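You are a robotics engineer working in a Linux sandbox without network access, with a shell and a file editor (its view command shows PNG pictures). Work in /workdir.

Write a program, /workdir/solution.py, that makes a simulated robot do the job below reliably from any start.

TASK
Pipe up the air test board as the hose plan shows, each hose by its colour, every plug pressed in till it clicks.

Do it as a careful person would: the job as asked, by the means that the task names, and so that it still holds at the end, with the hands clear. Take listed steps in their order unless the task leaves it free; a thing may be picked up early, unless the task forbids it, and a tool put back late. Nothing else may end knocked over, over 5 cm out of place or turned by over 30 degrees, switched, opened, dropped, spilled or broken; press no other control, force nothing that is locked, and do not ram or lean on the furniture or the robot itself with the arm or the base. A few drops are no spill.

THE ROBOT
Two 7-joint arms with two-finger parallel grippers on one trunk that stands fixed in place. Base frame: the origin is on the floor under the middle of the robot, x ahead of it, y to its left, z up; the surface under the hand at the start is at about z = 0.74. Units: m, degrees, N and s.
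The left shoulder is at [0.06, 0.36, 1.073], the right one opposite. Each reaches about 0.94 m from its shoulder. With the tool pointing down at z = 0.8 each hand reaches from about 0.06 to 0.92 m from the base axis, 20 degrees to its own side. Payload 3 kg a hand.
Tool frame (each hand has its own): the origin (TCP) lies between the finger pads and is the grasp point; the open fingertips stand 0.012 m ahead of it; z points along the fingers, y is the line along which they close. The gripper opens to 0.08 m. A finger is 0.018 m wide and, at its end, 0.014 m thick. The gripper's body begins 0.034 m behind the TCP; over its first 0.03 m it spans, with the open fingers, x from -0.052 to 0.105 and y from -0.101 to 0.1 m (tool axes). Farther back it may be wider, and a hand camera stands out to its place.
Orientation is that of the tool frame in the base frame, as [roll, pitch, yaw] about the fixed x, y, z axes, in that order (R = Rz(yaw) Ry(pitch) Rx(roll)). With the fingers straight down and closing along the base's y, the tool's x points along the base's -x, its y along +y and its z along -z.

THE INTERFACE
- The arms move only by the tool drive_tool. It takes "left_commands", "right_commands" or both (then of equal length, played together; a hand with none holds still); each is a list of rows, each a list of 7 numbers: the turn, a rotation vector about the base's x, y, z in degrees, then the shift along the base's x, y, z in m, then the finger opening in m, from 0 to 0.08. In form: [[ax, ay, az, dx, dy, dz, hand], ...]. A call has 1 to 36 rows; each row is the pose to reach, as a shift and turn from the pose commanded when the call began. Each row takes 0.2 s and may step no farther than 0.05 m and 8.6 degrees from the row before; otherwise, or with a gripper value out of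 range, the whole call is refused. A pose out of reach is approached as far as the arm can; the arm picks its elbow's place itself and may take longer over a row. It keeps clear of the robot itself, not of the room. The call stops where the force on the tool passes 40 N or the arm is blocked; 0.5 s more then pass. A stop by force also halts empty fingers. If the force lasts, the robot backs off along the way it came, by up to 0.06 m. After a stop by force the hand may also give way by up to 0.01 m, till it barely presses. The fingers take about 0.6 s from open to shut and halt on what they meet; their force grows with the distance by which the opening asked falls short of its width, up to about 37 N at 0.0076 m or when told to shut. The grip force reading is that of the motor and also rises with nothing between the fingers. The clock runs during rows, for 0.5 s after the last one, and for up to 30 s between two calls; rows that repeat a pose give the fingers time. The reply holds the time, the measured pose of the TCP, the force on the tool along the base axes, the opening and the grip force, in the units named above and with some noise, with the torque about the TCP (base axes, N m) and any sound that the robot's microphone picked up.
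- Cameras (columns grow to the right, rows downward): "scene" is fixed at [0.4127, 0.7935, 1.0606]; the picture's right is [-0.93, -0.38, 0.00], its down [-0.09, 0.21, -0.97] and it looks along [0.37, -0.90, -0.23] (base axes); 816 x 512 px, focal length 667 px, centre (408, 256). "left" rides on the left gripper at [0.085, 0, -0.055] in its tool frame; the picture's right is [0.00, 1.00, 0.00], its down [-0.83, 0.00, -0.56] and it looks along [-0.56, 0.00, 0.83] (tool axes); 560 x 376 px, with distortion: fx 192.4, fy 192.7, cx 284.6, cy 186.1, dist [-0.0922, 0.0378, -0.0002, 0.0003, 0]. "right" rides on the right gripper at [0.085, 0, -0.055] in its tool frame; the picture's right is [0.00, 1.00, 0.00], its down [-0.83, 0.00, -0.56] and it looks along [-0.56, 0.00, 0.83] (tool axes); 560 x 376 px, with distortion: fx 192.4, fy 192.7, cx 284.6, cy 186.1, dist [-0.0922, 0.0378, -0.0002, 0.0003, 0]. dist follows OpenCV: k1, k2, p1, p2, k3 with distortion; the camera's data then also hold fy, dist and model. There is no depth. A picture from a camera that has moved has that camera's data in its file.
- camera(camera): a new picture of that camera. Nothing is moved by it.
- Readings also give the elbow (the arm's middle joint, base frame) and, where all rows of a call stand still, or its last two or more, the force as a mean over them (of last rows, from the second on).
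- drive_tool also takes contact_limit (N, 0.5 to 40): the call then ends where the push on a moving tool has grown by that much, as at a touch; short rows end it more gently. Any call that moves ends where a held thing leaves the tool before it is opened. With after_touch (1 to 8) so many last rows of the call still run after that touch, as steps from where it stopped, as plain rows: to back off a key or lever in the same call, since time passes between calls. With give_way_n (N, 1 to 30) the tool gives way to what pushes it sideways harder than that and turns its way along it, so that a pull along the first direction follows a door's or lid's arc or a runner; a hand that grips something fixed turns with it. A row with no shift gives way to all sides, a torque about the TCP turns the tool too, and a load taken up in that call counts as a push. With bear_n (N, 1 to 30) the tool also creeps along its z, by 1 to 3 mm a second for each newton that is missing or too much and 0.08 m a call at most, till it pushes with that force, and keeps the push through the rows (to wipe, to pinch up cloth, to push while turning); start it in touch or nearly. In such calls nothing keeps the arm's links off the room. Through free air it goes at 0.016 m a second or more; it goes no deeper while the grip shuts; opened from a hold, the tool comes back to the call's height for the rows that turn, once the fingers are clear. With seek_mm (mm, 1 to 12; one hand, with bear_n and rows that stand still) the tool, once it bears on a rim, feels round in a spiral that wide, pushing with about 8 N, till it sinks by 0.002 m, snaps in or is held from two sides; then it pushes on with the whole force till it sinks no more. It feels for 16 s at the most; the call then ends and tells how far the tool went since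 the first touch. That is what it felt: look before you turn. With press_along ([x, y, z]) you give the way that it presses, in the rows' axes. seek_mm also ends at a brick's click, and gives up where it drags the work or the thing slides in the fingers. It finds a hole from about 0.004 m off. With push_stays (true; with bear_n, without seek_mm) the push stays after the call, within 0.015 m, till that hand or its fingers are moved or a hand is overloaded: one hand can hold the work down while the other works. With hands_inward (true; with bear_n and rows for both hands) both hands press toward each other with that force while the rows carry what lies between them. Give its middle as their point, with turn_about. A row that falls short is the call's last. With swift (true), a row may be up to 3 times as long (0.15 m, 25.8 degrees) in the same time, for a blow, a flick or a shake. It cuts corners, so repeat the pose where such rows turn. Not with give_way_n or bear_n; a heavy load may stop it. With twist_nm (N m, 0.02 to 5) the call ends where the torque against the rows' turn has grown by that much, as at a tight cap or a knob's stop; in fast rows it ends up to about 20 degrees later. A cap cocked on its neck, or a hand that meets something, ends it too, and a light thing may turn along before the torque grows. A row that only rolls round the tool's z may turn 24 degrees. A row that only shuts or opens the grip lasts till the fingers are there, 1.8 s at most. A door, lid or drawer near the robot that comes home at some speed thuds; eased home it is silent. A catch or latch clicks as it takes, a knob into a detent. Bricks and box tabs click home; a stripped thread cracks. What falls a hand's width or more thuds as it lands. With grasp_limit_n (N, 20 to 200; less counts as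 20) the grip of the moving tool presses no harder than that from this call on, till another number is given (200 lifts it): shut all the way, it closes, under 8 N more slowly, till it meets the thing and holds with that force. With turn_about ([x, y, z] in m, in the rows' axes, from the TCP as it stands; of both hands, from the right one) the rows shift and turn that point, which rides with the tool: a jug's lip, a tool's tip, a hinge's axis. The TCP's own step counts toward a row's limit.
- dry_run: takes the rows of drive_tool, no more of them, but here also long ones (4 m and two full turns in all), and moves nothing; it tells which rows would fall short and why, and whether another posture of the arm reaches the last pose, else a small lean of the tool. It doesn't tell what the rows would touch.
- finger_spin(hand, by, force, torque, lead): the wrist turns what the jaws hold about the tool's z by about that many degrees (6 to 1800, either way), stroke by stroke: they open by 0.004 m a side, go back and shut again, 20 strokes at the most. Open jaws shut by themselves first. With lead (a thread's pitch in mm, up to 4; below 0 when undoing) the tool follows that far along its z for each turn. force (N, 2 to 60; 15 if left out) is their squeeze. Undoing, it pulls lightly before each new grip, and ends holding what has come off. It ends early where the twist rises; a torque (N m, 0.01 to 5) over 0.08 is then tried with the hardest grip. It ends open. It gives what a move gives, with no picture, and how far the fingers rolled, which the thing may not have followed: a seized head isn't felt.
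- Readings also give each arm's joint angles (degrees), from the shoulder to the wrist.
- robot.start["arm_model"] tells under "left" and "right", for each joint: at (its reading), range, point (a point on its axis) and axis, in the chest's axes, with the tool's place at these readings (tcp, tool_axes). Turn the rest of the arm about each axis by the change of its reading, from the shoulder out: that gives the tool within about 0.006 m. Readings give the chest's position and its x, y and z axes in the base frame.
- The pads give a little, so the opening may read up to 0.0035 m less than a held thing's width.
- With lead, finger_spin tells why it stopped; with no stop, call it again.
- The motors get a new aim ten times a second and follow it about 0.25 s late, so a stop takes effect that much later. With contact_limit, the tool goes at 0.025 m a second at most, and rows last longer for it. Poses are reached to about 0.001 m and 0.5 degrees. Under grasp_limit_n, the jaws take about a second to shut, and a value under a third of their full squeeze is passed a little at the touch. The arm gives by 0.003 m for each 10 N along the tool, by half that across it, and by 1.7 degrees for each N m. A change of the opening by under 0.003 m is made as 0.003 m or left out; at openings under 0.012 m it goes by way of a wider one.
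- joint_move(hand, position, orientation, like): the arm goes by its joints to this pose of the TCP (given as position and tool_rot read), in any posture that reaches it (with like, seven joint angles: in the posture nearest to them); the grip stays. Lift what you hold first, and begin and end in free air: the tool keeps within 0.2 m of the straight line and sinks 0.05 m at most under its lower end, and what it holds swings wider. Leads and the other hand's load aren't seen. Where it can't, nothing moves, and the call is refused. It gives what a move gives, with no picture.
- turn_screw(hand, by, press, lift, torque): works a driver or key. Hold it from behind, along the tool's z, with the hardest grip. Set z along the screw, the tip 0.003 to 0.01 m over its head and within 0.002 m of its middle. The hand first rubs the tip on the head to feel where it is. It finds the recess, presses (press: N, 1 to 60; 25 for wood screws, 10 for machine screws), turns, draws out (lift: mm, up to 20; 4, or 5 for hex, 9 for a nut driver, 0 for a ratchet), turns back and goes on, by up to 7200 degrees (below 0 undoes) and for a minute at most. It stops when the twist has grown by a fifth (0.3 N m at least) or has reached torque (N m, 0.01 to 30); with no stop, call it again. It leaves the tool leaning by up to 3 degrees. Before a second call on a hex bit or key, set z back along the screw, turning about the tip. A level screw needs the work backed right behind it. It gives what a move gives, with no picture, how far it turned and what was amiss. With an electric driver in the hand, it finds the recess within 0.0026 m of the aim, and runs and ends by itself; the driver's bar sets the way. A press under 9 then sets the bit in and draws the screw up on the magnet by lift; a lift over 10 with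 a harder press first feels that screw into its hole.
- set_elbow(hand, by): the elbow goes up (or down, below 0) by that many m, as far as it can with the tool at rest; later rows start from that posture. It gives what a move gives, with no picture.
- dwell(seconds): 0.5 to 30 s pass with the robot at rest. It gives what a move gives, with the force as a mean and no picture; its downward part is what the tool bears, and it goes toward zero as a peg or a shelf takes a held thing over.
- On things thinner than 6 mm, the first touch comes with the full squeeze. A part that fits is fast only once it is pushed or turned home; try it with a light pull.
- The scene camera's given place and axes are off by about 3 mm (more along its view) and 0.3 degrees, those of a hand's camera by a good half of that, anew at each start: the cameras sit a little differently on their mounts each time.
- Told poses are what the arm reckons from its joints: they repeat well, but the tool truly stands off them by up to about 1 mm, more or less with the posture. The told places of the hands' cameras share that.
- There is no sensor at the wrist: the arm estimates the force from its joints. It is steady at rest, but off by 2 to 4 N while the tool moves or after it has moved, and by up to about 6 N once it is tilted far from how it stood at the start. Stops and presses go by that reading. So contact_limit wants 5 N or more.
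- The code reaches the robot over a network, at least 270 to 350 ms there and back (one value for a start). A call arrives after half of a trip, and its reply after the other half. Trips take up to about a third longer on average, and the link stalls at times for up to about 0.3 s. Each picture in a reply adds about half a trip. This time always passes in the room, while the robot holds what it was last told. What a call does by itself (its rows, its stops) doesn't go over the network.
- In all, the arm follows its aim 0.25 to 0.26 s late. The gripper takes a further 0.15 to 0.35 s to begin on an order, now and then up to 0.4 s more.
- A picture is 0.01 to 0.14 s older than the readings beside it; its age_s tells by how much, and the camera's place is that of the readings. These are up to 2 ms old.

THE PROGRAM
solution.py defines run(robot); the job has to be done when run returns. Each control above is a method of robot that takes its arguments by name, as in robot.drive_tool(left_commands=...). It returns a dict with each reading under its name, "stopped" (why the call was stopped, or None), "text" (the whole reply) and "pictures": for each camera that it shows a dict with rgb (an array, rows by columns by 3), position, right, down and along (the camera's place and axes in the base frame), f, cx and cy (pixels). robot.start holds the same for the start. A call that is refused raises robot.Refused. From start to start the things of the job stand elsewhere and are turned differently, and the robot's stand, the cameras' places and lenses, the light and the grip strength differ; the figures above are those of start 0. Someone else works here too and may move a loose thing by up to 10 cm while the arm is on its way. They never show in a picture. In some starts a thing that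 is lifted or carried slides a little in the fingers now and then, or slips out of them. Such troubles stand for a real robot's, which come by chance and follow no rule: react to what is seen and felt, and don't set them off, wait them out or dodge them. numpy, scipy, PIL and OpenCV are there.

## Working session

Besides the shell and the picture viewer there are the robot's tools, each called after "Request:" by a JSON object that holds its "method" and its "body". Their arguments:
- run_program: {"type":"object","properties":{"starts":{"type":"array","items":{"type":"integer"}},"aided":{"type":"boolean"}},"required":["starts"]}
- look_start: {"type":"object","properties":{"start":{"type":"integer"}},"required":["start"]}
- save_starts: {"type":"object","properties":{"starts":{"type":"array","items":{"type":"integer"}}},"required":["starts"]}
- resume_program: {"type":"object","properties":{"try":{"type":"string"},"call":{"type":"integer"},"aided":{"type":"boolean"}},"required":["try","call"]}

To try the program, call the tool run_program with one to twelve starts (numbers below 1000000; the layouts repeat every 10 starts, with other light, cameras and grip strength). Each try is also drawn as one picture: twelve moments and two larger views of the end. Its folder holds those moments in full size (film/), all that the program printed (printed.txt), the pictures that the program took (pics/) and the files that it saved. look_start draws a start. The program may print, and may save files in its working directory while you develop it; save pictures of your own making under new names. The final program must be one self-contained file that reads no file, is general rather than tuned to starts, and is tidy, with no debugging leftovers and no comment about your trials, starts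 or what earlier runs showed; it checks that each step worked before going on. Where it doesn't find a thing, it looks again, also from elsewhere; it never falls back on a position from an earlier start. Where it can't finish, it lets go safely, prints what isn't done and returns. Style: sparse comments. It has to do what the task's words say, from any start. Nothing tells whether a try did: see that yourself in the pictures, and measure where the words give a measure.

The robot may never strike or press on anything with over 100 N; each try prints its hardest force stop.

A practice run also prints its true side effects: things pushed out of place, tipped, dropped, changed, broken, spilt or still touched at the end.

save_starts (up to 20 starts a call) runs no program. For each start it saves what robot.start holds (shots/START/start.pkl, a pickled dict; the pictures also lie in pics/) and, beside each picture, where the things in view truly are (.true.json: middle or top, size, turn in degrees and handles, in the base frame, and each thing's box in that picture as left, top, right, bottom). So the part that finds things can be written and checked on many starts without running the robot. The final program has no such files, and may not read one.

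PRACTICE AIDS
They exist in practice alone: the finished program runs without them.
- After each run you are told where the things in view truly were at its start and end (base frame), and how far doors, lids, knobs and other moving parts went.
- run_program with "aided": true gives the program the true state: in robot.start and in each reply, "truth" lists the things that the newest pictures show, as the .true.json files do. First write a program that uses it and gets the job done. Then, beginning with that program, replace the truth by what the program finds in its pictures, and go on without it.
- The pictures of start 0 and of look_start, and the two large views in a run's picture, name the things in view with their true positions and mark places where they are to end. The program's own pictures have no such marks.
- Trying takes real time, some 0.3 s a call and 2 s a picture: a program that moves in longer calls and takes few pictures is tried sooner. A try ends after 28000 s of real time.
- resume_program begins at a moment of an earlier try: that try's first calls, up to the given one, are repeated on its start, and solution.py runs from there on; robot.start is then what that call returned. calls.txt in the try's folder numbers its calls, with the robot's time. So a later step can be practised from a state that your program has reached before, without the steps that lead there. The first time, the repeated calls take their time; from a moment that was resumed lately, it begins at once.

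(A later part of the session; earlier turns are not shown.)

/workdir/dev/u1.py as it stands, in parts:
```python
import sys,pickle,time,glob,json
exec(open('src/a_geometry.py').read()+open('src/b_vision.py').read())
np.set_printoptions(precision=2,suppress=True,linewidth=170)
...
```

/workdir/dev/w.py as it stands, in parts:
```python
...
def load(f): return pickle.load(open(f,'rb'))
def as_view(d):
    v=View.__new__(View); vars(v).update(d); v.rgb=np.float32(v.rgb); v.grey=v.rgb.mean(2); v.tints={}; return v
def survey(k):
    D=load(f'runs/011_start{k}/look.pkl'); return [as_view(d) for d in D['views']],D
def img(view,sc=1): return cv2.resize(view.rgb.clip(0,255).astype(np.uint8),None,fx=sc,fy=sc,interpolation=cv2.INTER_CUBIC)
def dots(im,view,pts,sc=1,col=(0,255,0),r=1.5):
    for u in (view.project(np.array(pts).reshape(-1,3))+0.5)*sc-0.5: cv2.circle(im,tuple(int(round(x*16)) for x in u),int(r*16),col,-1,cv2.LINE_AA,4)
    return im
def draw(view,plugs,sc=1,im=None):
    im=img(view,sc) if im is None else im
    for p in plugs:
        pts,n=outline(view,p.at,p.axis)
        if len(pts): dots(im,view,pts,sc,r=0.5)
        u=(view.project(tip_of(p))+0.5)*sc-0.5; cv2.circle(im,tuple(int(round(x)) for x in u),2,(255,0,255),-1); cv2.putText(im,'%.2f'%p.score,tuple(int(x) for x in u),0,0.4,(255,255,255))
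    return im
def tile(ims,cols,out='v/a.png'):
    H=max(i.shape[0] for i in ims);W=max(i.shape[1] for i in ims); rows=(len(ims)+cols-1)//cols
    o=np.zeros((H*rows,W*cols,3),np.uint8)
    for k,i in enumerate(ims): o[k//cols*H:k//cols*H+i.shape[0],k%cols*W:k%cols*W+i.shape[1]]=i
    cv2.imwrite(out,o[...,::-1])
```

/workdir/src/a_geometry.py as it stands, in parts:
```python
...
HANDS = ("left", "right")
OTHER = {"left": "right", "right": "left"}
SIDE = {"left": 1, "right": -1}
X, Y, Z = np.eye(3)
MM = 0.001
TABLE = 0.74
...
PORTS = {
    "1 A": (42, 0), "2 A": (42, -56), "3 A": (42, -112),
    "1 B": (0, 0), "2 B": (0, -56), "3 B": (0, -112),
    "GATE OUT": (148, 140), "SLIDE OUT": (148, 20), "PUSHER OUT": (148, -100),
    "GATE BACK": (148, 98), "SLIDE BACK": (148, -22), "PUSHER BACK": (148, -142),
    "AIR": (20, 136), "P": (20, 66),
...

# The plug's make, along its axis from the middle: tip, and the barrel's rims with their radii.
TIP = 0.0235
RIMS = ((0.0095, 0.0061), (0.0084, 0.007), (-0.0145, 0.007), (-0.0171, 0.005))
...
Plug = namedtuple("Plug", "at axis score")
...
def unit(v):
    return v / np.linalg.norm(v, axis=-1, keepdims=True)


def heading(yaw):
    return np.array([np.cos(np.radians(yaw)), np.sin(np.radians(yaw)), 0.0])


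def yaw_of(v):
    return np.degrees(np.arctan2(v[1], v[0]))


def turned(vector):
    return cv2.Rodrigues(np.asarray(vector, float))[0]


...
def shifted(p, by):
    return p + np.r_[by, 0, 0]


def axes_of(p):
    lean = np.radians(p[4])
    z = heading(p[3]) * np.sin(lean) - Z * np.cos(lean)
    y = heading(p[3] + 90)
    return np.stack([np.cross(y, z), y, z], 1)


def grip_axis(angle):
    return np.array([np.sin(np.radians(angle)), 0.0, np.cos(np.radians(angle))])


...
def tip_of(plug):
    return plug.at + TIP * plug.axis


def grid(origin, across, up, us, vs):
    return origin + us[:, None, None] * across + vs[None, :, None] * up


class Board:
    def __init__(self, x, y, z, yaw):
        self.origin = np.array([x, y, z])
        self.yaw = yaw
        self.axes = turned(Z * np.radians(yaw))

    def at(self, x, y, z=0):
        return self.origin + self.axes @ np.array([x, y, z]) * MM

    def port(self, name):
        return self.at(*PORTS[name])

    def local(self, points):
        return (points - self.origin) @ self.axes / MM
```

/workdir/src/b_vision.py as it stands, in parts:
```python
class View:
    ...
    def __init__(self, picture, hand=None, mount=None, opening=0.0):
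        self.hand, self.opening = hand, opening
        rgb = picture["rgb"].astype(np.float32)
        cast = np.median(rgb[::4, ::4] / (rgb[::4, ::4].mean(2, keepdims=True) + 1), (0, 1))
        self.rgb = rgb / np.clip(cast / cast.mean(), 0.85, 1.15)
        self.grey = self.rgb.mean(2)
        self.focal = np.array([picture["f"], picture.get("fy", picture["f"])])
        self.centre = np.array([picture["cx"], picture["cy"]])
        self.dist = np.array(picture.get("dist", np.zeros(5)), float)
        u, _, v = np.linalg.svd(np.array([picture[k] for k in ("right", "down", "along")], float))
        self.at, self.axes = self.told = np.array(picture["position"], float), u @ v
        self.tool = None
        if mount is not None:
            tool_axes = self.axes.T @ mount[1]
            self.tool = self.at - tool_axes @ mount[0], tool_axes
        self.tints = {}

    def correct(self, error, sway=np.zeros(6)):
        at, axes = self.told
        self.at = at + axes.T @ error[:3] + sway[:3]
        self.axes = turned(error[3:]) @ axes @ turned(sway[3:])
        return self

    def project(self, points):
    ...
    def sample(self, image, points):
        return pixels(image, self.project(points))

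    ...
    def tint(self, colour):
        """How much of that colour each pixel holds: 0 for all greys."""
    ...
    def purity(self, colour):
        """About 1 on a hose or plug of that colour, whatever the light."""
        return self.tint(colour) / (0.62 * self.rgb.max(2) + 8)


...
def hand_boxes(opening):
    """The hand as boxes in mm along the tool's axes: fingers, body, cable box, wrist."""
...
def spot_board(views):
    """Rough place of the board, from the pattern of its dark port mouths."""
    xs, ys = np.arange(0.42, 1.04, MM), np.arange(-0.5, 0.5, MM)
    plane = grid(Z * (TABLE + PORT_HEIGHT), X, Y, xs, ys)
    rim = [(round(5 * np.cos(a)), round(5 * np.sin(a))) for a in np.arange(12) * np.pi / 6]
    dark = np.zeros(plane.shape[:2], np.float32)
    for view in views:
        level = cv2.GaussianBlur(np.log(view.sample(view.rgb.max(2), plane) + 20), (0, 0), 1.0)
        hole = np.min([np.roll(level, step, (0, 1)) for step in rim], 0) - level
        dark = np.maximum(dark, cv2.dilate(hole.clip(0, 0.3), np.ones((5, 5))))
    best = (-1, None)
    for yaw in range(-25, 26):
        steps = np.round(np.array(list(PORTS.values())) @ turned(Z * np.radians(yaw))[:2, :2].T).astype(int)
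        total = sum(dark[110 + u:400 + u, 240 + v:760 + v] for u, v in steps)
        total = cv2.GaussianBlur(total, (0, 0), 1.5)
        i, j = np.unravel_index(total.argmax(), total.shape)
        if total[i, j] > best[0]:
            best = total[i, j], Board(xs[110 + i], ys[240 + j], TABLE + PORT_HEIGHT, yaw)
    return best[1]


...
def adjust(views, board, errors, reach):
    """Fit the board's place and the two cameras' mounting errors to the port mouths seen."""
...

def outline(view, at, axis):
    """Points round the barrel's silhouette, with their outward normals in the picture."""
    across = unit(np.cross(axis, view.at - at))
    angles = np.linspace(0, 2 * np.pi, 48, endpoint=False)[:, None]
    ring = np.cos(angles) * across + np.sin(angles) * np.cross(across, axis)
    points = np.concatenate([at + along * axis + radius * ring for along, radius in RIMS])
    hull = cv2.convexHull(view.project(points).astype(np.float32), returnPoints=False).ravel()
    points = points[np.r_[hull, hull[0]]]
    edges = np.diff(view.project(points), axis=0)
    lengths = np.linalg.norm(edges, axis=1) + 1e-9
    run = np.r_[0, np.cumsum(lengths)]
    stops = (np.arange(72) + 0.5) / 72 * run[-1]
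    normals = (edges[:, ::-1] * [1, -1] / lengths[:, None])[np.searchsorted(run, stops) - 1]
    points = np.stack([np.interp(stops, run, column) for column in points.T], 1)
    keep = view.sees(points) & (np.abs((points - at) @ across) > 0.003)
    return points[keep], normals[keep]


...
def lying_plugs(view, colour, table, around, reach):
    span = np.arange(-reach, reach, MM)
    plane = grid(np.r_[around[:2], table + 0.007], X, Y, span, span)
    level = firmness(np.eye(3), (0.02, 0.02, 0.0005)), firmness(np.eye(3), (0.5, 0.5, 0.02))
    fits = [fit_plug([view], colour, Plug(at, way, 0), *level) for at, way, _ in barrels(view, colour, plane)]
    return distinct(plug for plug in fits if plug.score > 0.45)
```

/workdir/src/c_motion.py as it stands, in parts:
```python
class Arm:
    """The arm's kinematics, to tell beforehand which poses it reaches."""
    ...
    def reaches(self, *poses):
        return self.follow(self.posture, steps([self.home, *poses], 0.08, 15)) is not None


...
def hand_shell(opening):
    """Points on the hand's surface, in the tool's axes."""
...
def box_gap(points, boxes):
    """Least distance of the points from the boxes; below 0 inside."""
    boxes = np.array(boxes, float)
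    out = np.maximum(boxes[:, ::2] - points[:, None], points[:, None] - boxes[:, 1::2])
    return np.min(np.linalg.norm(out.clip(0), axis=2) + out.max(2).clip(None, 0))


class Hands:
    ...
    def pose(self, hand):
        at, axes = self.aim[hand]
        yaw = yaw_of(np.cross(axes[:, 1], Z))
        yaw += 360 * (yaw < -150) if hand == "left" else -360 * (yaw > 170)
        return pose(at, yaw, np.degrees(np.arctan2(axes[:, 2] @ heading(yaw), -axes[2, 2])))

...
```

View /workdir/v/a.png

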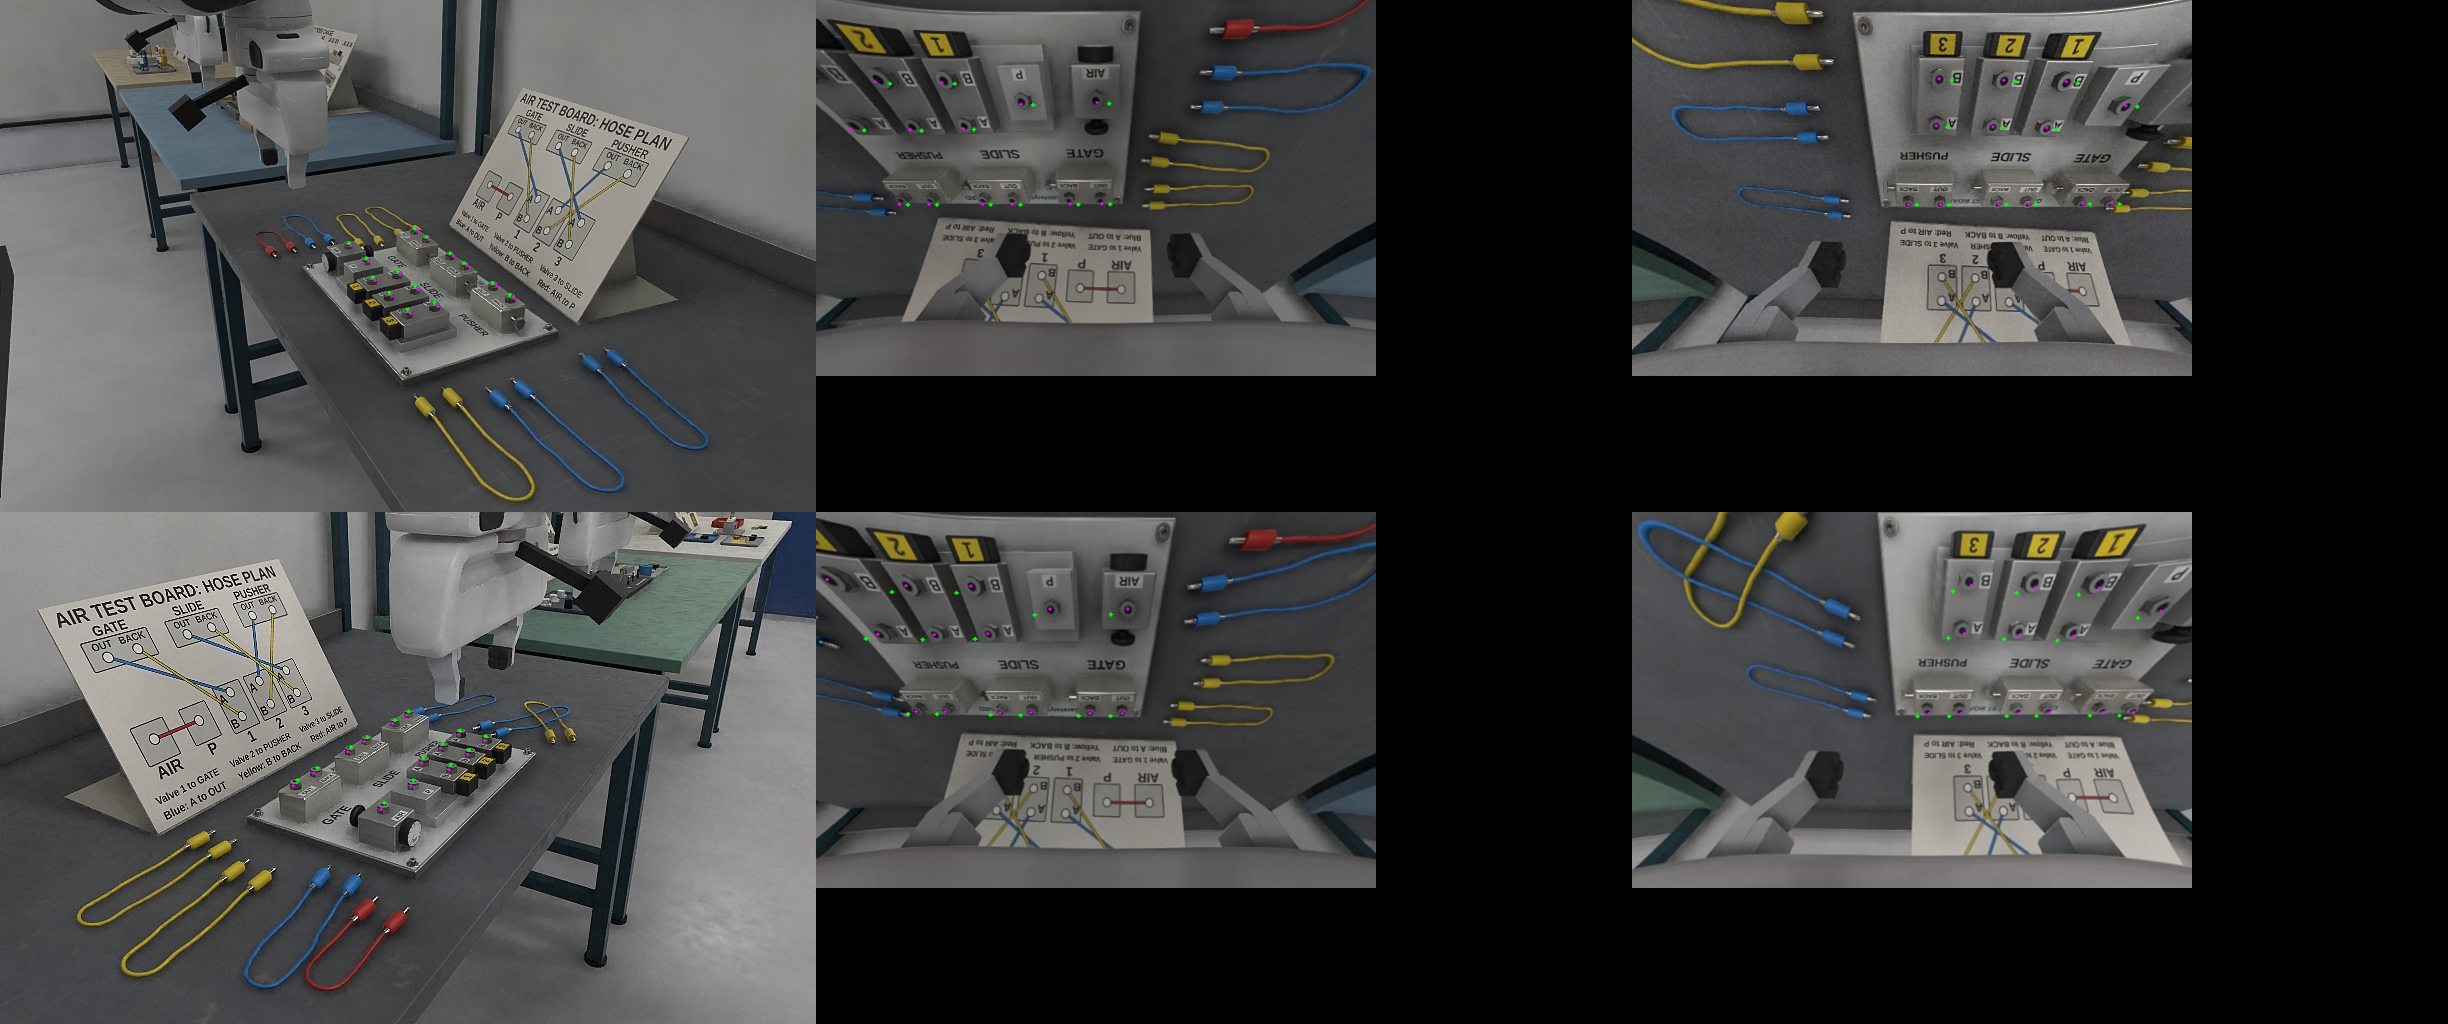

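```bash
cd /workdir && cat > dev/w2.py <<'EOF'
exec(open('dev/w.py').read())
out={}
for k in range(10):
    vs,D=survey(k)
    E={h:np.zeros(6) for h in HANDS}
    for v in vs: v.correct(np.zeros(6))
    b=spot_board(vs[:2])
    for reach in (0.007,0.003): b,E,good=adjust(vs,b,E,reach)
    print(k,b.origin*1000,round(b.yaw,2),good,E['left']*1000,E['right']*1000)
    out[k]=(vars(b),E)
pickle.dump(out,open('v/boards.pkl','wb'))
EOF
python3 dev/w2.py
cat >> dev/w.py <<'EOF'
def fitted(k):
    vs,D=survey(k); b,E=load('v/boards.pkl')[k]
    return [v.correct(E[v.hand]) for v in vs],Board(*b['origin'],b['yaw']),E
EOF
cat > dev/w3.py <<'EOF'
exec(open('dev/w.py').read())
vs,b,E=fitted(7)
ims=[]
for v in vs[2:4]: ims.append(img(v,2)[150:540,230:1120])
tile(ims,1)
EOF
python3 dev/w3.py
```

```text
0 [663.32 -54.37 797.64] -0.05 38 [ 0.88  0.01  0.71 -0.74  0.51 -2.36] [ 1.31 -1.01  1.7   1.69  0.55 -3.25]
1 [664.74 -53.86 797.79] 0.04 37 [-0.17 -0.21  0.99  1.18 -2.41 -0.05] [ 0.35 -1.36 -2.65  2.77 -3.62 -0.83]
2 [662.93 -53.89 797.7 ] 0.01 37 [ 1.53  2.07 -4.45  0.9  -1.19  2.64] [ 0.38 -1.94 -0.64  3.93 -0.87  3.85]
3 [663.12 -53.77 798.71] 0.11 35 [ 2.55  1.03  0.56  1.98 -0.78 -0.44] [-1.12  0.89  0.97  1.81  1.94 -1.89]
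4 [664.49  -3.58 798.05] 0.02 38 [ 1.45 -0.18  1.02  0.73 -0.97  1.48] [ 1.42 -0.24 -0.22  2.45  1.55  4.34]
5 [664.37 -53.47 798.19] -0.04 38 [ 1.47 -0.34 -0.84 -2.91 -1.97 -0.07] [-0.08  0.34  0.87  2.36 -1.85 -0.85]
6 [663.67  -4.54 797.9 ] -0.01 35 [ 0.37 -0.05 -0.53  0.99  1.57 -0.42] [1.76 2.2  1.   2.9  1.04 0.04]
7 [665.35  46.06 797.86] -0.0 36 [-0.06  0.32 -0.   -0.21 -0.39  2.8 ] [ 1.98  1.42  2.75  6.78  0.77 -2.12]
8 [ 662.92 -104.28  797.93] -0.17 37 [0.43 1.41 1.09 2.2  0.75 0.51] [ 0.36 -0.31 -1.96  4.11 -1.68  1.85]
9 [663.08 -53.54 797.46] -0.01 36 [-1.03  0.28 -1.47 -1.52  2.14  4.43] [ 0.38  0.18 -0.95  4.62  0.02 -2.66]
```

View /workdir/v/a.png

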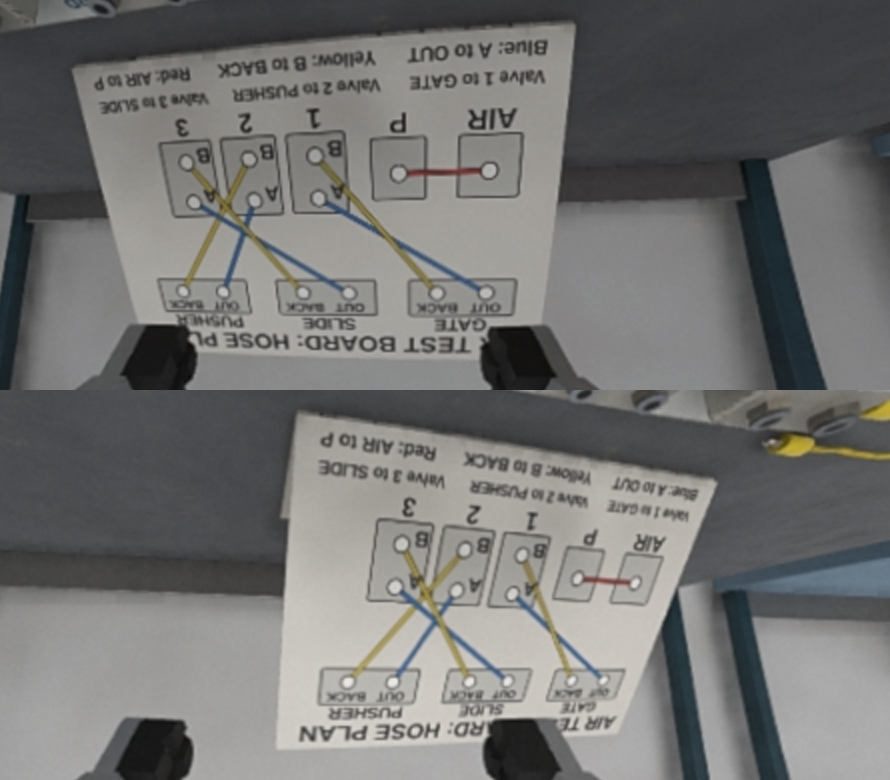

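```bash
cd /workdir && cat > dev/w3.py <<'EOF'
exec(open('dev/w.py').read())
vs,b,E=fitted(7)
L={'1 A':(318,198),'2 A':(254,200),'3 A':(194,202),'1 B':(315,155),'2 B':(249,159),'3 B':(186,162),'GATE OUT':(486,292),'GATE BACK':(437,292),'SLIDE OUT':(348,292),'SLIDE BACK':(303,292),'PUSHER OUT':(223,292),'PUSHER BACK':(183,291),'AIR':(489,170),'P':(399,173),'bl':(576,20),'br':(73,67)}
R={'1 A':(513,593),'2 A':(456,590),'3 A':(395,587),'1 B':(521,554),'2 B':(464,549),'3 B':(401,544),'GATE OUT':(603,680),'GATE BACK':(571,680),'SLIDE OUT':(507,681),'SLIDE BACK':(469,681),'PUSHER OUT':(393,682),'PUSHER BACK':(348,682),'AIR':(635,582),'P':(578,578),'bl':(718,479),'br':(297,411)}
P={}
for n in L:
    a=(np.array(L[n])+[230,150]+0.5)/2-0.5; c=(np.array(R[n])+[230,150-390]+0.5)/2-0.5
    f=least_squares(lambda p:np.r_[vs[2].project(p)-a,vs[3].project(p)-c],[0.95,0,0.85]); P[n]=f.x
A=np.array(list(P.values())); c=A.mean(0); n=np.linalg.svd(A-c)[2][2]; n*=-np.sign(n[0]); print(n,np.degrees(np.arcsin(n[2])),yaw_of(-n))
u=unit(np.cross(n,Z)); u*=np.sign(u[1]); w=np.cross(u,n); w*=np.sign(w[2]); o=(P['bl']+P['br'])/2; print(o*1000)
for k,p in P.items(): print(k,np.round([(p-o)@w*1000,(p-o)@u*1000,(p-o)@n*1000],1),PORTS.get(k))
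M=np.array([[(P[k]-o)@w*1000,(P[k]-o)@u*1000] for k in PORTS]);Q=np.array(list(PORTS.values()))
for i in (0,1): print(np.polyfit(Q[:,i],M[:,i],1))
a=(np.array([277,748])+[230,150-390]+0.5)/2-0.5
print(least_squares(lambda q:vs[3].project(o+q[0]*w+q[1]*u)-a,[0.3,-0.2]).x*1000)
EOF
python3 dev/w3.py
```

```text
[-0.87  0.03  0.49] 29.632737162363714 -1.768036847784879
[931.63  95.28 741.95]
1 A [130.2   5.8   2.4] (42, 0)
2 A [130.7 -54.2   0.9] (42, -56)
3 A [ 130.9 -114.     1. ] (42, -112)
1 B [92.5  6.   0.1] (0, 0)
2 B [ 92.8 -53.9   0.2] (0, -56)
3 B [  92.6 -114.5    1.3] (0, -112)
GATE OUT [226.3 155.9  -0.1] (148, 140)
GATE BACK [226.2 110.9  -0.5] (148, 98)
SLIDE OUT [225.6  26.7   0.7] (148, 20)
SLIDE BACK [226.  -18.   -0.1] (148, -22)
PUSHER OUT [ 226.1 -101.3    1.4] (148, -100)
PUSHER BACK [ 226.1 -146.3    1. ] (148, -142)
AIR [110.8 151.7   1.1] (20, 136)
P [110.8  77.2   1.4] (20, 66)
bl [  0.2 210.6   0.8] None
br [  -0.2 -210.6   -0.8] None
[ 0.9 92.7]
[1.07 5.87]
[ 302.31 -209.99]
```

```bash
cd /workdir && python3 - <<'EOF'
s=open('src/a_geometry.py').read()
s=s.replace('''class Board:
    def __init__(self, x, y, z, yaw):
        self.origin = np.array([x, y, z])
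        self.yaw = yaw
        self.axes = turned(Z * np.radians(yaw))

    def at(self, x, y, z=0):
        return self.origin + self.axes @ np.array([x, y, z]) * MM

    def port(self, name):
        return self.at(*PORTS[name])

    def local(self, points):
        return (points - self.origin) @ self.axes / MM
''','''class Board:
    def __init__(self, x, y, z, yaw, tilt=0):
        self.origin = np.array([x, y, z])
        self.yaw = yaw
        self.axes = turned(Z * np.radians(yaw)) @ turned(-Y * np.radians(tilt))

    def at(self, x, y, z=0):
        return self.origin + self.axes @ np.array([x, y, z]) * MM

    def port(self, name):
        return self.at(*PORTS[name])

    def local(self, points):
        return (points - self.origin) @ self.axes / MM


class Sign(Board):
    """The hose plan, a drawing of the board on a leaning sheet; the origin is its foot."""

    def __init__(self, x, y, yaw):
        super().__init__(x, y, TABLE + 0.002, yaw, 60)

    def port(self, name):
        return self.at(*(PORTS[name] * np.array([0.9, 1.072]) + [92.7, 5.9]))
''')
s=s.replace('''
# The plug's make''','''SHEET = (0, 302, -211, 211, -150, 0)

# The plug's make''')
open('src/a_geometry.py','w').write(s)
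s=open('src/b_vision.py').read()
s=s.replace('''def outline(view, at, axis):''','''def spot_sign(views, board):
    """Place of the hose plan, from the pattern of its white port circles."""
    spots = []
    for view in views:
        level = np.log(view.rgb.min(2) + 10)
        spots.append((cv2.GaussianBlur(level, (0, 0), 1.6) - cv2.GaussianBlur(level, (0, 0), 3.5)).clip(-0.1, 0.1))

    def search(at, yaw, reach, step, turns):
        span = np.arange(-reach, reach + step / 2, step)
        feet = grid(at, X, Y, span[np.abs(span) < 0.15], span)
        for turn in turns:
            sign = Sign(0, 0, yaw + turn)
            total = sum(view.sample(spot, feet + sign.port(n)) for view, spot in zip(views, spots) for n in PORTS)
            yield total.max(), Sign(*feet[np.unravel_index(total.argmax(), total.shape)][:2], sign.yaw)

    rough = sorted(search(board.at(290, 0) * [1, 1, 0], 0, 0.3, 0.004, range(-36, 37, 2)), key=lambda f: -f[0])
    fine = (found for _, sign in rough[:4]
            for found in search(sign.origin * [1, 1, 0], sign.yaw, 0.006, MM, np.arange(-2, 2.1, 0.5)))
    return max(fine, key=lambda f: f[0])[1]


def read_plan(views, sign):
    """The drawn lines as (colour, near port, far port), in the order of work."""
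    lines = []
    for ends in itertools.combinations(PORTS, 2):
        a, b = sign.port(ends[0]), sign.port(ends[1])
        way, length = unit(b - a), np.linalg.norm(b - a)
        strip = grid(a, way, np.cross(way, sign.axes[:, 2]), np.arange(0.01, length - 0.01, 0.002), np.arange(-2, 3) * MM)
        for colour in COLOURS:
            drawn = np.max([view.sample(view.purity(colour), strip).max(1) for view in views], 0)
            lines.append((np.mean(drawn > 0.2), colour, *sorted(ends, key=lambda n: (PORTS[n][0], -PORTS[n][1]))))
    plan = []
    for share, colour, near, far in sorted(lines, reverse=True):
        if share > 0.6 and not any(near in link or far in link for link in plan):
            plan.append((colour, near, far))
    return sorted(plan, key=lambda link: (COLOURS.index(link[0]), link[1]))


def outline(view, at, axis):''')
open('src/b_vision.py','w').write(s)
s=open('src/a_geometry.py').read()
s=s.replace('''X, Y, Z = np.eye(3)''','''COLOURS = ("blue", "yellow", "red")
X, Y, Z = np.eye(3)''')
open('src/a_geometry.py','w').write(s)
EOF
cat > dev/w3.py <<'EOF'
exec(open('dev/w.py').read())
ims=[];S={}
for k in range(10):
    vs,b,E=fitted(k); t=time.time()
    s=spot_sign(vs[2:4],b); t1=time.time(); plan=read_plan(vs[2:4],s)
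    print(k,s.origin*1000,s.yaw,round(t1-t,1),round(time.time()-t1,1),len(plan),[p[1]+'>'+p[2][:6]+p[0][0] for p in plan])
    S[k]=(*s.origin[:2],s.yaw)
    v=vs[2+k%2]; ims.append(dots(img(v),v,[s.port(n) for n in PORTS]+[s.at(a,c) for a in (0,302) for c in (-211,211)])[40:300,60:500])
tile(ims,4); pickle.dump(S,open('v/signs.pkl','wb'))
EOF
python3 dev/w3.py
```

```text
0 [937.32  26.39 742.  ] -3.0 0.6 4.8 7 ['1 A>GATE Ob', '2 A>PUSHERb', '3 A>SLIDE b', '1 B>GATE By', '2 B>PUSHERy', '3 B>SLIDE y', 'AIR>Pr']
1 [959.74 -36.64 742.  ] -8.5 0.6 4.8 7 ['1 A>GATE Ob', '2 A>PUSHERb', '3 A>SLIDE b', '1 B>GATE By', '2 B>PUSHERy', '3 B>SLIDE y', 'AIR>Pr']
2 [926.93 -23.85 742.  ] -5.0 0.6 4.8 7 ['1 A>GATE Ob', '2 A>PUSHERb', '3 A>SLIDE b', '1 B>GATE By', '2 B>PUSHERy', '3 B>SLIDE y', 'AIR>Pr']
3 [912.12 -70.21 742.  ] -5.5 0.6 4.8 7 ['1 A>GATE Ob', '2 A>PUSHERb', '3 A>SLIDE b', '1 B>GATE By', '2 B>PUSHERy', '3 B>SLIDE y', 'AIR>Pr']
4 [941.49  44.52 742.  ] 9.0 0.6 4.5 7 ['1 A>GATE Ob', '2 A>PUSHERb', '3 A>SLIDE b', '1 B>GATE By', '2 B>PUSHERy', '3 B>SLIDE y', 'AIR>Pr']
5 [960.37 -92.65 742.  ] 1.5 0.6 4.5 7 ['1 A>GATE Ob', '2 A>PUSHERb', '3 A>SLIDE b', '1 B>GATE By', '2 B>PUSHERy', '3 B>SLIDE y', 'AIR>Pr']
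6 [942.67  10.39 742.  ] 5.0 0.6 4.5 7 ['1 A>GATE Ob', '2 A>PUSHERb', '3 A>SLIDE b', '1 B>GATE By', '2 B>PUSHERy', '3 B>SLIDE y', 'AIR>Pr']
7 [930.35  96.04 742.  ] -2.0 0.6 4.5 7 ['1 A>GATE Ob', '2 A>PUSHERb', '3 A>SLIDE b', '1 B>GATE By', '2 B>PUSHERy', '3 B>SLIDE y', 'AIR>Pr']
8 [ 943.92 -129.15  742.  ] -0.5 0.6 4.4 7 ['1 A>GATE Ob', '2 A>PUSHERb', '3 A>SLIDE b', '1 B>GATE By', '2 B>PUSHERy', '3 B>SLIDE y', 'AIR>Pr']
9 [ 937.08 -139.59  742.  ] -8.0 0.6 4.4 7 ['1 A>GATE Ob', '2 A>PUSHERb', '3 A>SLIDE b', '1 B>GATE By', '2 B>PUSHERy', '3 B>SLIDE y', 'AIR>Pr']
```

View /workdir/v/a.png

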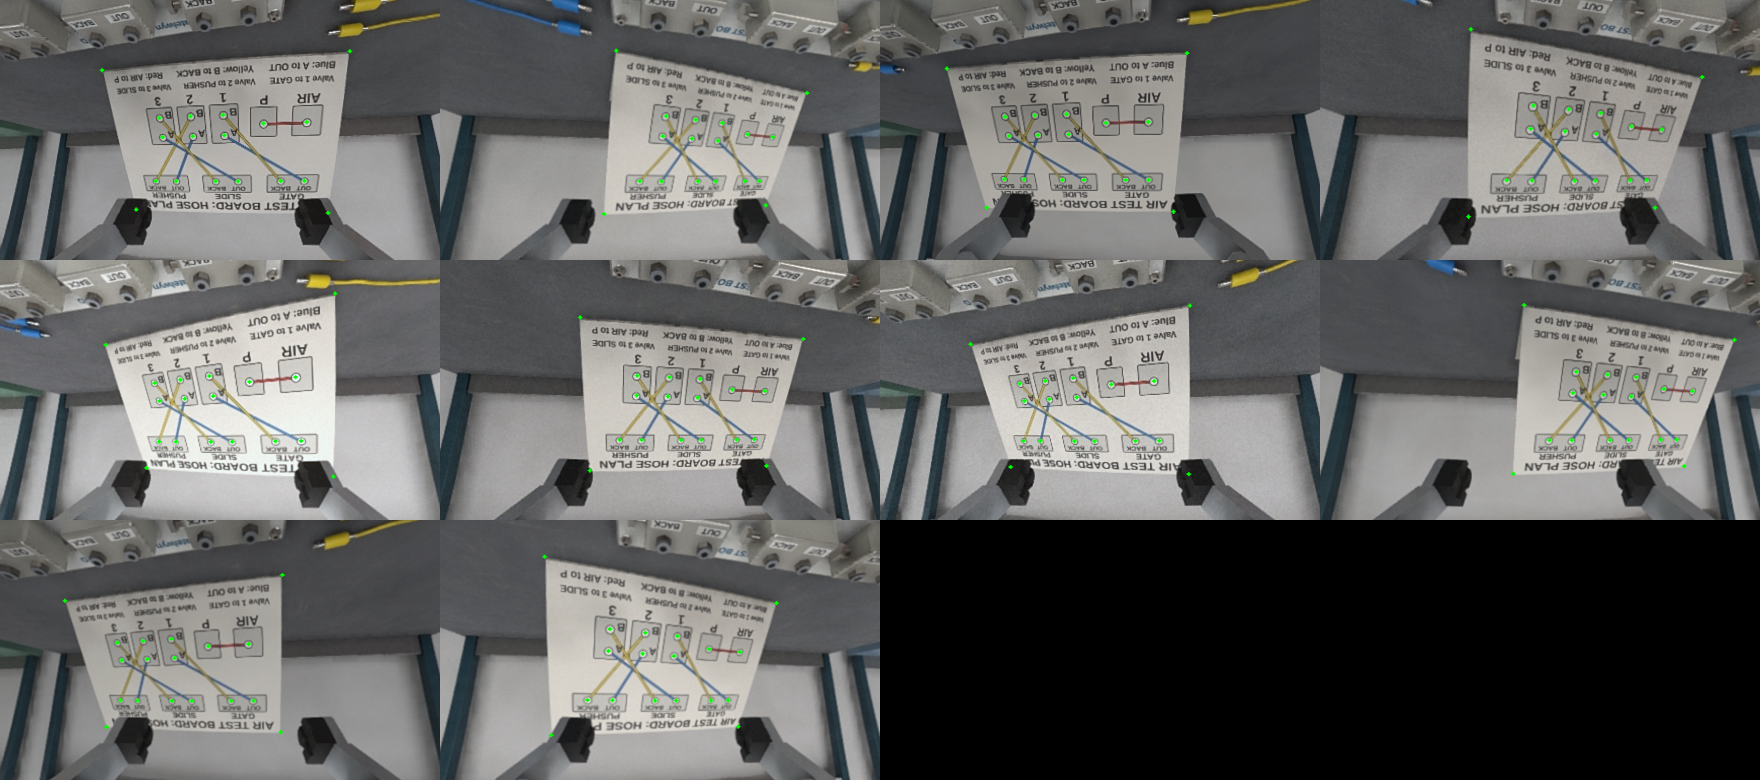

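```bash
cd /workdir && python3 - <<'EOF'
s=open('src/b_vision.py').read()
s=s.replace('''        return self.tint(colour) / (0.62 * self.rgb.max(2) + 8)''','''        return self.tint(colour) / (0.62 * self.value + 8)''')
s=s.replace('''        self.grey = self.rgb.mean(2)
''','''        self.grey, self.value = self.rgb.mean(2), self.rgb.max(2)
''')
s=s.replace("view.sample(view.rgb.max(2), plane)","view.sample(view.value, plane)")
open('src/b_vision.py','w').write(s)
s=open('dev/w.py').read().replace("v.grey=v.rgb.mean(2);","v.grey=v.rgb.mean(2); v.value=v.rgb.max(2);")
open('dev/w.py','w').write(s)
EOF
cat > dev/w4.py <<'EOF'
exec(open('dev/w.py').read())
ims=[];P={}
for k in range(10):
    vs,b,E=fitted(k); t=time.time(); P[k]=[]
    for v in vs[4:6]:
        L=[(c,p) for c in COLOURS for p in lying_plugs(v,c,0.74,b.at(60,SIDE[v.hand]*380),0.3)]
        P[k]+=[(c,tuple(p)) for c,p in L]
        print(k,v.hand,len(L),round(min(p.score for c,p in L),2),end=' | ')
        ims.append(draw(v,[p for c,p in L])[70:330,110:430])
    print(round(time.time()-t,1))
tile(ims,6); pickle.dump(P,open('v/plugs.pkl','wb'))
EOF
python3 dev/w4.py
```

```text
0 left 8 1.0 | 0 right 6 1.0 | 0.3
1 left 8 1.0 | 1 right 6 0.98 | 0.3
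2 left 8 1.0 | 2 right 6 1.0 | 0.3
3 left 8 1.0 | 3 right 6 1.0 | 0.3
4 left 8 1.0 | 4 right 6 0.97 | 0.3
5 left 8 1.0 | 5 right 6 1.0 | 0.3
6 left 8 1.0 | 6 right 6 1.0 | 0.3
7 left 8 1.0 | 7 right 7 0.47 | 0.3
8 left 8 1.0 | 8 right 6 1.0 | 0.3
9 left 9 0.65 | 9 right 6 0.97 | 0.3
```

View /workdir/v/a.png

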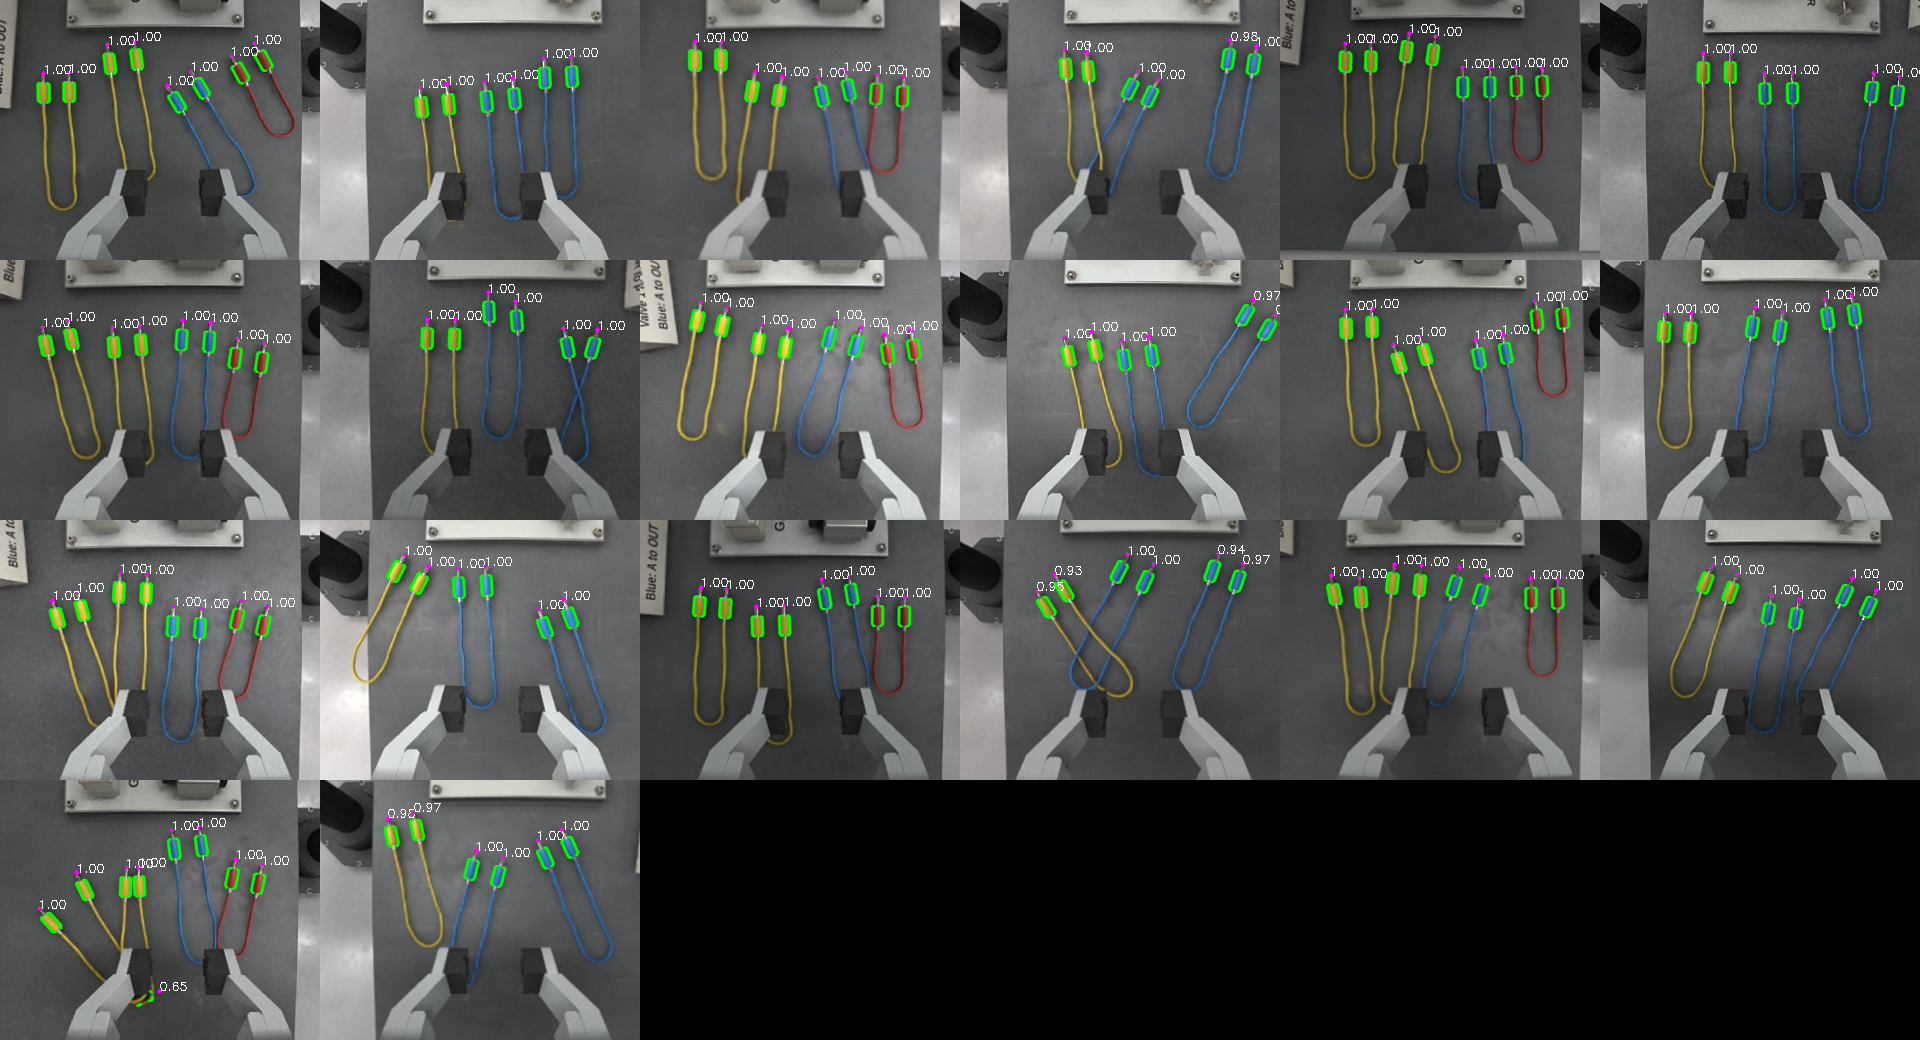

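```bash
cd /workdir && cat > dev/f1.py <<'EOF'
exec(open('dev/w.py').read())
st=load('shots/0/start.pkl'); arms={h:Arm(st,h) for h in HANDS}
print(np.degrees(arms['left'].limits).T, np.degrees(arms['left'].posture), np.degrees(arms['right'].posture))
for h in HANDS: print((arms[h].points-arms[h].tool[0])@arms[h].tool[1]*1000)
SH=hand_shell(0.024)
def hands_gap(a,b):
    boxes=np.vstack([hand_boxes(0.024),(75,109,-13,13,-80,-46),(30,92,-13,13,-95,-62)])
    return min(box_gap(((SH[::3]@axes_of(p).T+p[:3]-q[:3])@axes_of(q))/MM,boxes) for p,q in ((a,b),(b,a)))
if __name__=='__main__':
  for half in (0.05,0.07,0.09):
    print(half,[(yaw,round(hands_gap(pose((0.66,half,1),-yaw,45),pose((0.66,-half,1),yaw,45)))) for yaw in (20,30,40,50,60,75)])
EOF
python3 dev/f1.py
```

```text
[[-164.  -99. -164.    6. -164.  -33. -209.]
 [ 164.   99.  164.  174.  164.  179.  119.]] [  6.33  -1.52   0.23 126.74   0.    54.78   6.56] [  5.04  -1.5    1.54 126.72   0.05  54.78   6.56]
[[ 497.06  137.61  -61.62]
 [ 497.06  137.61  -61.62]
 [ 504.5   139.08 -377.52]
 [ 425.02  117.12 -379.49]
 [  84.88   23.31 -207.04]
 [  84.88   23.31 -207.04]
 [   0.05    0.02 -100.  ]]
[[ 553.43 -140.15  -15.95]
 [ 553.43 -140.15  -15.95]
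 [ 527.78 -136.34 -330.84]
 [ 448.07 -115.96 -324.12]
 [  85.1   -22.16 -207.02]
 [  85.1   -22.16 -207.02]
 [  -0.05    0.01 -100.  ]]
0.05 [(20, -18), (30, -19), (40, -12), (50, -5), (60, 18), (75, 58)]
0.07 [(20, -18), (30, -12), (40, 2), (50, 28), (60, 58), (75, 98)]
0.09 [(20, 0), (30, 18), (40, 40), (50, 67), (60, 98), (75, 138)]
```

```bash
cd /workdir && cat > dev/f2.py <<'EOF'
__name__='x'; exec(open('dev/f1.py').read().replace('print(','(lambda *a:0)('))
GRIP=np.array([-0.001,0,0.012]); PL=Plug(GRIP,grip_axis(46),1)
def carrying(point,at,yaw,lean):
    p=pose(at,yaw,lean); return shifted(p,-axes_of(p)@point)
def need(a,b):
    e=[];d=[]
    for p in (a,b): R=axes_of(p); e.append(p[:3]+R@(GRIP-0.0235*PL.axis)); d.append(-R@PL.axis)
    k=0.02; return np.linalg.norm(e[0]+k*d[0]-e[1]-k*d[1])+2*k*1.15
def check(seq):
    g=[];n=[];ok={}
    for A,B in zip(seq,seq[1:]):
        T=np.linspace(0,1,13); g.append(round(min(hands_gap(*[A[h]+(B[h]-A[h])*t for h in HANDS]) for t in T))); n.append(round(1000*max(need(*[A[h]+(B[h]-A[h])*t for h in HANDS]) for t in T[3:])))
    return g,n,[arms[h].reaches(*[s[h] for s in seq]) for h in HANDS]
for by in (-0.104,0.046):
  b=Board(0.664,by,0.798,0)
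  for colour,hang,half,off,wy,wl,ports in (('b',0.26,0.075,(0.09,0.12,0.11),80,35,('1 B','3 A')),('r',0.145,0.05,(0.10,0.04,0.10),80,10,('AIR','P'))):
    for H in HANDS:
      C=OTHER[H]; s=SIDE[H]; D=np.array([0.67,0.26*s,0.92])
      S={H:pose(D+hang*Z-0.045*heading(-70*s),-70*s,45),C:carrying(GRIP,D,55*s,47)}
      for name in ports:
       for VH in HANDS:
        W=OTHER[VH]; port=b.port(name)
        V={h:pose((0.68,port[1]+half*SIDE[h],1.02),-70*SIDE[h],40) for h in HANDS}
        wait=pose(port+np.array(off)*[1,SIDE[W],1],-wy*SIDE[W],wl)
        F=[{VH:carrying(tip_of(PL),port+z*Z,0,46),W:shifted(wait,max(z-0.03,0)*Z)} for z in (0.13,0.03,-0.014)]
        print(by,colour,'holder',H[0],name,'valve',VH[0],*check([S,V]+F),'direct',*check([S]+F[:1]))
EOF
python3 dev/f2.py
```

```text
-0.104 b holder l 1 B valve l [80, 31, 32, 32] [244, 193, 193, 212] [False, True] direct [13] [233] [False, True]
-0.104 b holder l 1 B valve r [80, 30, 30, 30] [244, 193, 193, 212] [True, False] direct [30] [254] [True, True]
-0.104 b holder l 3 A valve l [80, 31, 32, 32] [244, 193, 193, 212] [True, True] direct [13] [233] [False, True]
-0.104 b holder l 3 A valve r [80, 30, 30, 30] [244, 193, 193, 212] [False, False] direct [30] [254] [False, True]
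-0.104 b holder r 1 B valve l [80, 31, 32, 32] [244, 193, 193, 212] [False, True] direct [32] [254] [True, True]
-0.104 b holder r 1 B valve r [80, 30, 30, 30] [244, 193, 193, 212] [True, False] direct [12] [233] [True, False]
-0.104 b holder r 3 A valve l [80, 31, 32, 32] [244, 193, 193, 212] [False, True] direct [32] [254] [True, True]
-0.104 b holder r 3 A valve r [80, 30, 30, 30] [244, 193, 193, 212] [False, False] direct [12] [233] [False, False]
-0.104 r holder l AIR valve l [35, 1, 11, 11] [158, 155, 155, 173] [False, True] direct [-10] [155] [False, False]
-0.104 r holder l AIR valve r [35, 1, 9, 9] [158, 155, 155, 173] [True, False] direct [9] [161] [True, True]
-0.104 r holder l P valve l [35, 1, 11, 11] [158, 155, 155, 173] [False, True] direct [-10] [155] [False, True]
-0.104 r holder l P valve r [35, 1, 9, 9] [158, 155, 155, 173] [True, False] direct [9] [161] [True, False]
-0.104 r holder r AIR valve l [37, 1, 11, 11] [158, 155, 155, 173] [False, True] direct [11] [161] [False, True]
-0.104 r holder r AIR valve r [37, 1, 9, 9] [158, 155, 155, 173] [True, False] direct [-10] [155] [True, False]
-0.104 r holder r P valve l [37, 1, 11, 11] [158, 155, 155, 173] [False, True] direct [11] [161] [True, True]
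-0.104 r holder r P valve r [37, 1, 9, 9] [158, 155, 155, 173] [True, False] direct [-10] [155] [True, False]
0.046 b holder l 1 B valve l [80, 31, 32, 32] [244, 193, 193, 212] [False, True] direct [13] [233] [False, True]
0.046 b holder l 1 B valve r [80, 30, 30, 30] [244, 193, 193, 212] [True, False] direct [30] [254] [True, False]
0.046 b holder l 3 A valve l [80, 31, 32, 32] [244, 193, 193, 212] [False, True] direct [13] [233] [False, True]
0.046 b holder l 3 A valve r [80, 30, 30, 30] [244, 193, 193, 212] [True, False] direct [30] [254] [True, True]
0.046 b holder r 1 B valve l [80, 31, 32, 32] [244, 193, 193, 212] [False, True] direct [32] [254] [False, True]
0.046 b holder r 1 B valve r [80, 30, 30, 30] [244, 193, 193, 212] [True, False] direct [12] [233] [True, False]
0.046 b holder r 3 A valve l [80, 31, 32, 32] [244, 193, 193, 212] [False, True] direct [32] [254] [True, True]
0.046 b holder r 3 A valve r [80, 30, 30, 30] [244, 193, 193, 212] [True, False] direct [12] [233] [True, False]
0.046 r holder l AIR valve l [35, 1, 11, 11] [158, 155, 155, 173] [False, False] direct [-10] [155] [False, False]
0.046 r holder l AIR valve r [35, 1, 9, 9] [158, 155, 155, 173] [True, False] direct [9] [161] [True, True]
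0.046 r holder l P valve l [35, 1, 11, 11] [158, 155, 155, 173] [False, False] direct [-10] [155] [False, False]
0.046 r holder l P valve r [35, 1, 9, 9] [158, 155, 155, 173] [True, False] direct [9] [161] [True, True]
0.046 r holder r AIR valve l [37, 1, 11, 11] [158, 155, 155, 173] [False, False] direct [11] [161] [True, False]
0.046 r holder r AIR valve r [37, 1, 9, 9] [158, 155, 155, 173] [True, True] direct [-10] [155] [True, False]
0.046 r holder r P valve l [37, 1, 11, 11] [158, 155, 155, 173] [False, False] direct [11] [161] [True, False]
0.046 r holder r P valve r [37, 1, 9, 9] [158, 155, 155, 173] [True, False] direct [-10] [155] [True, False]
```

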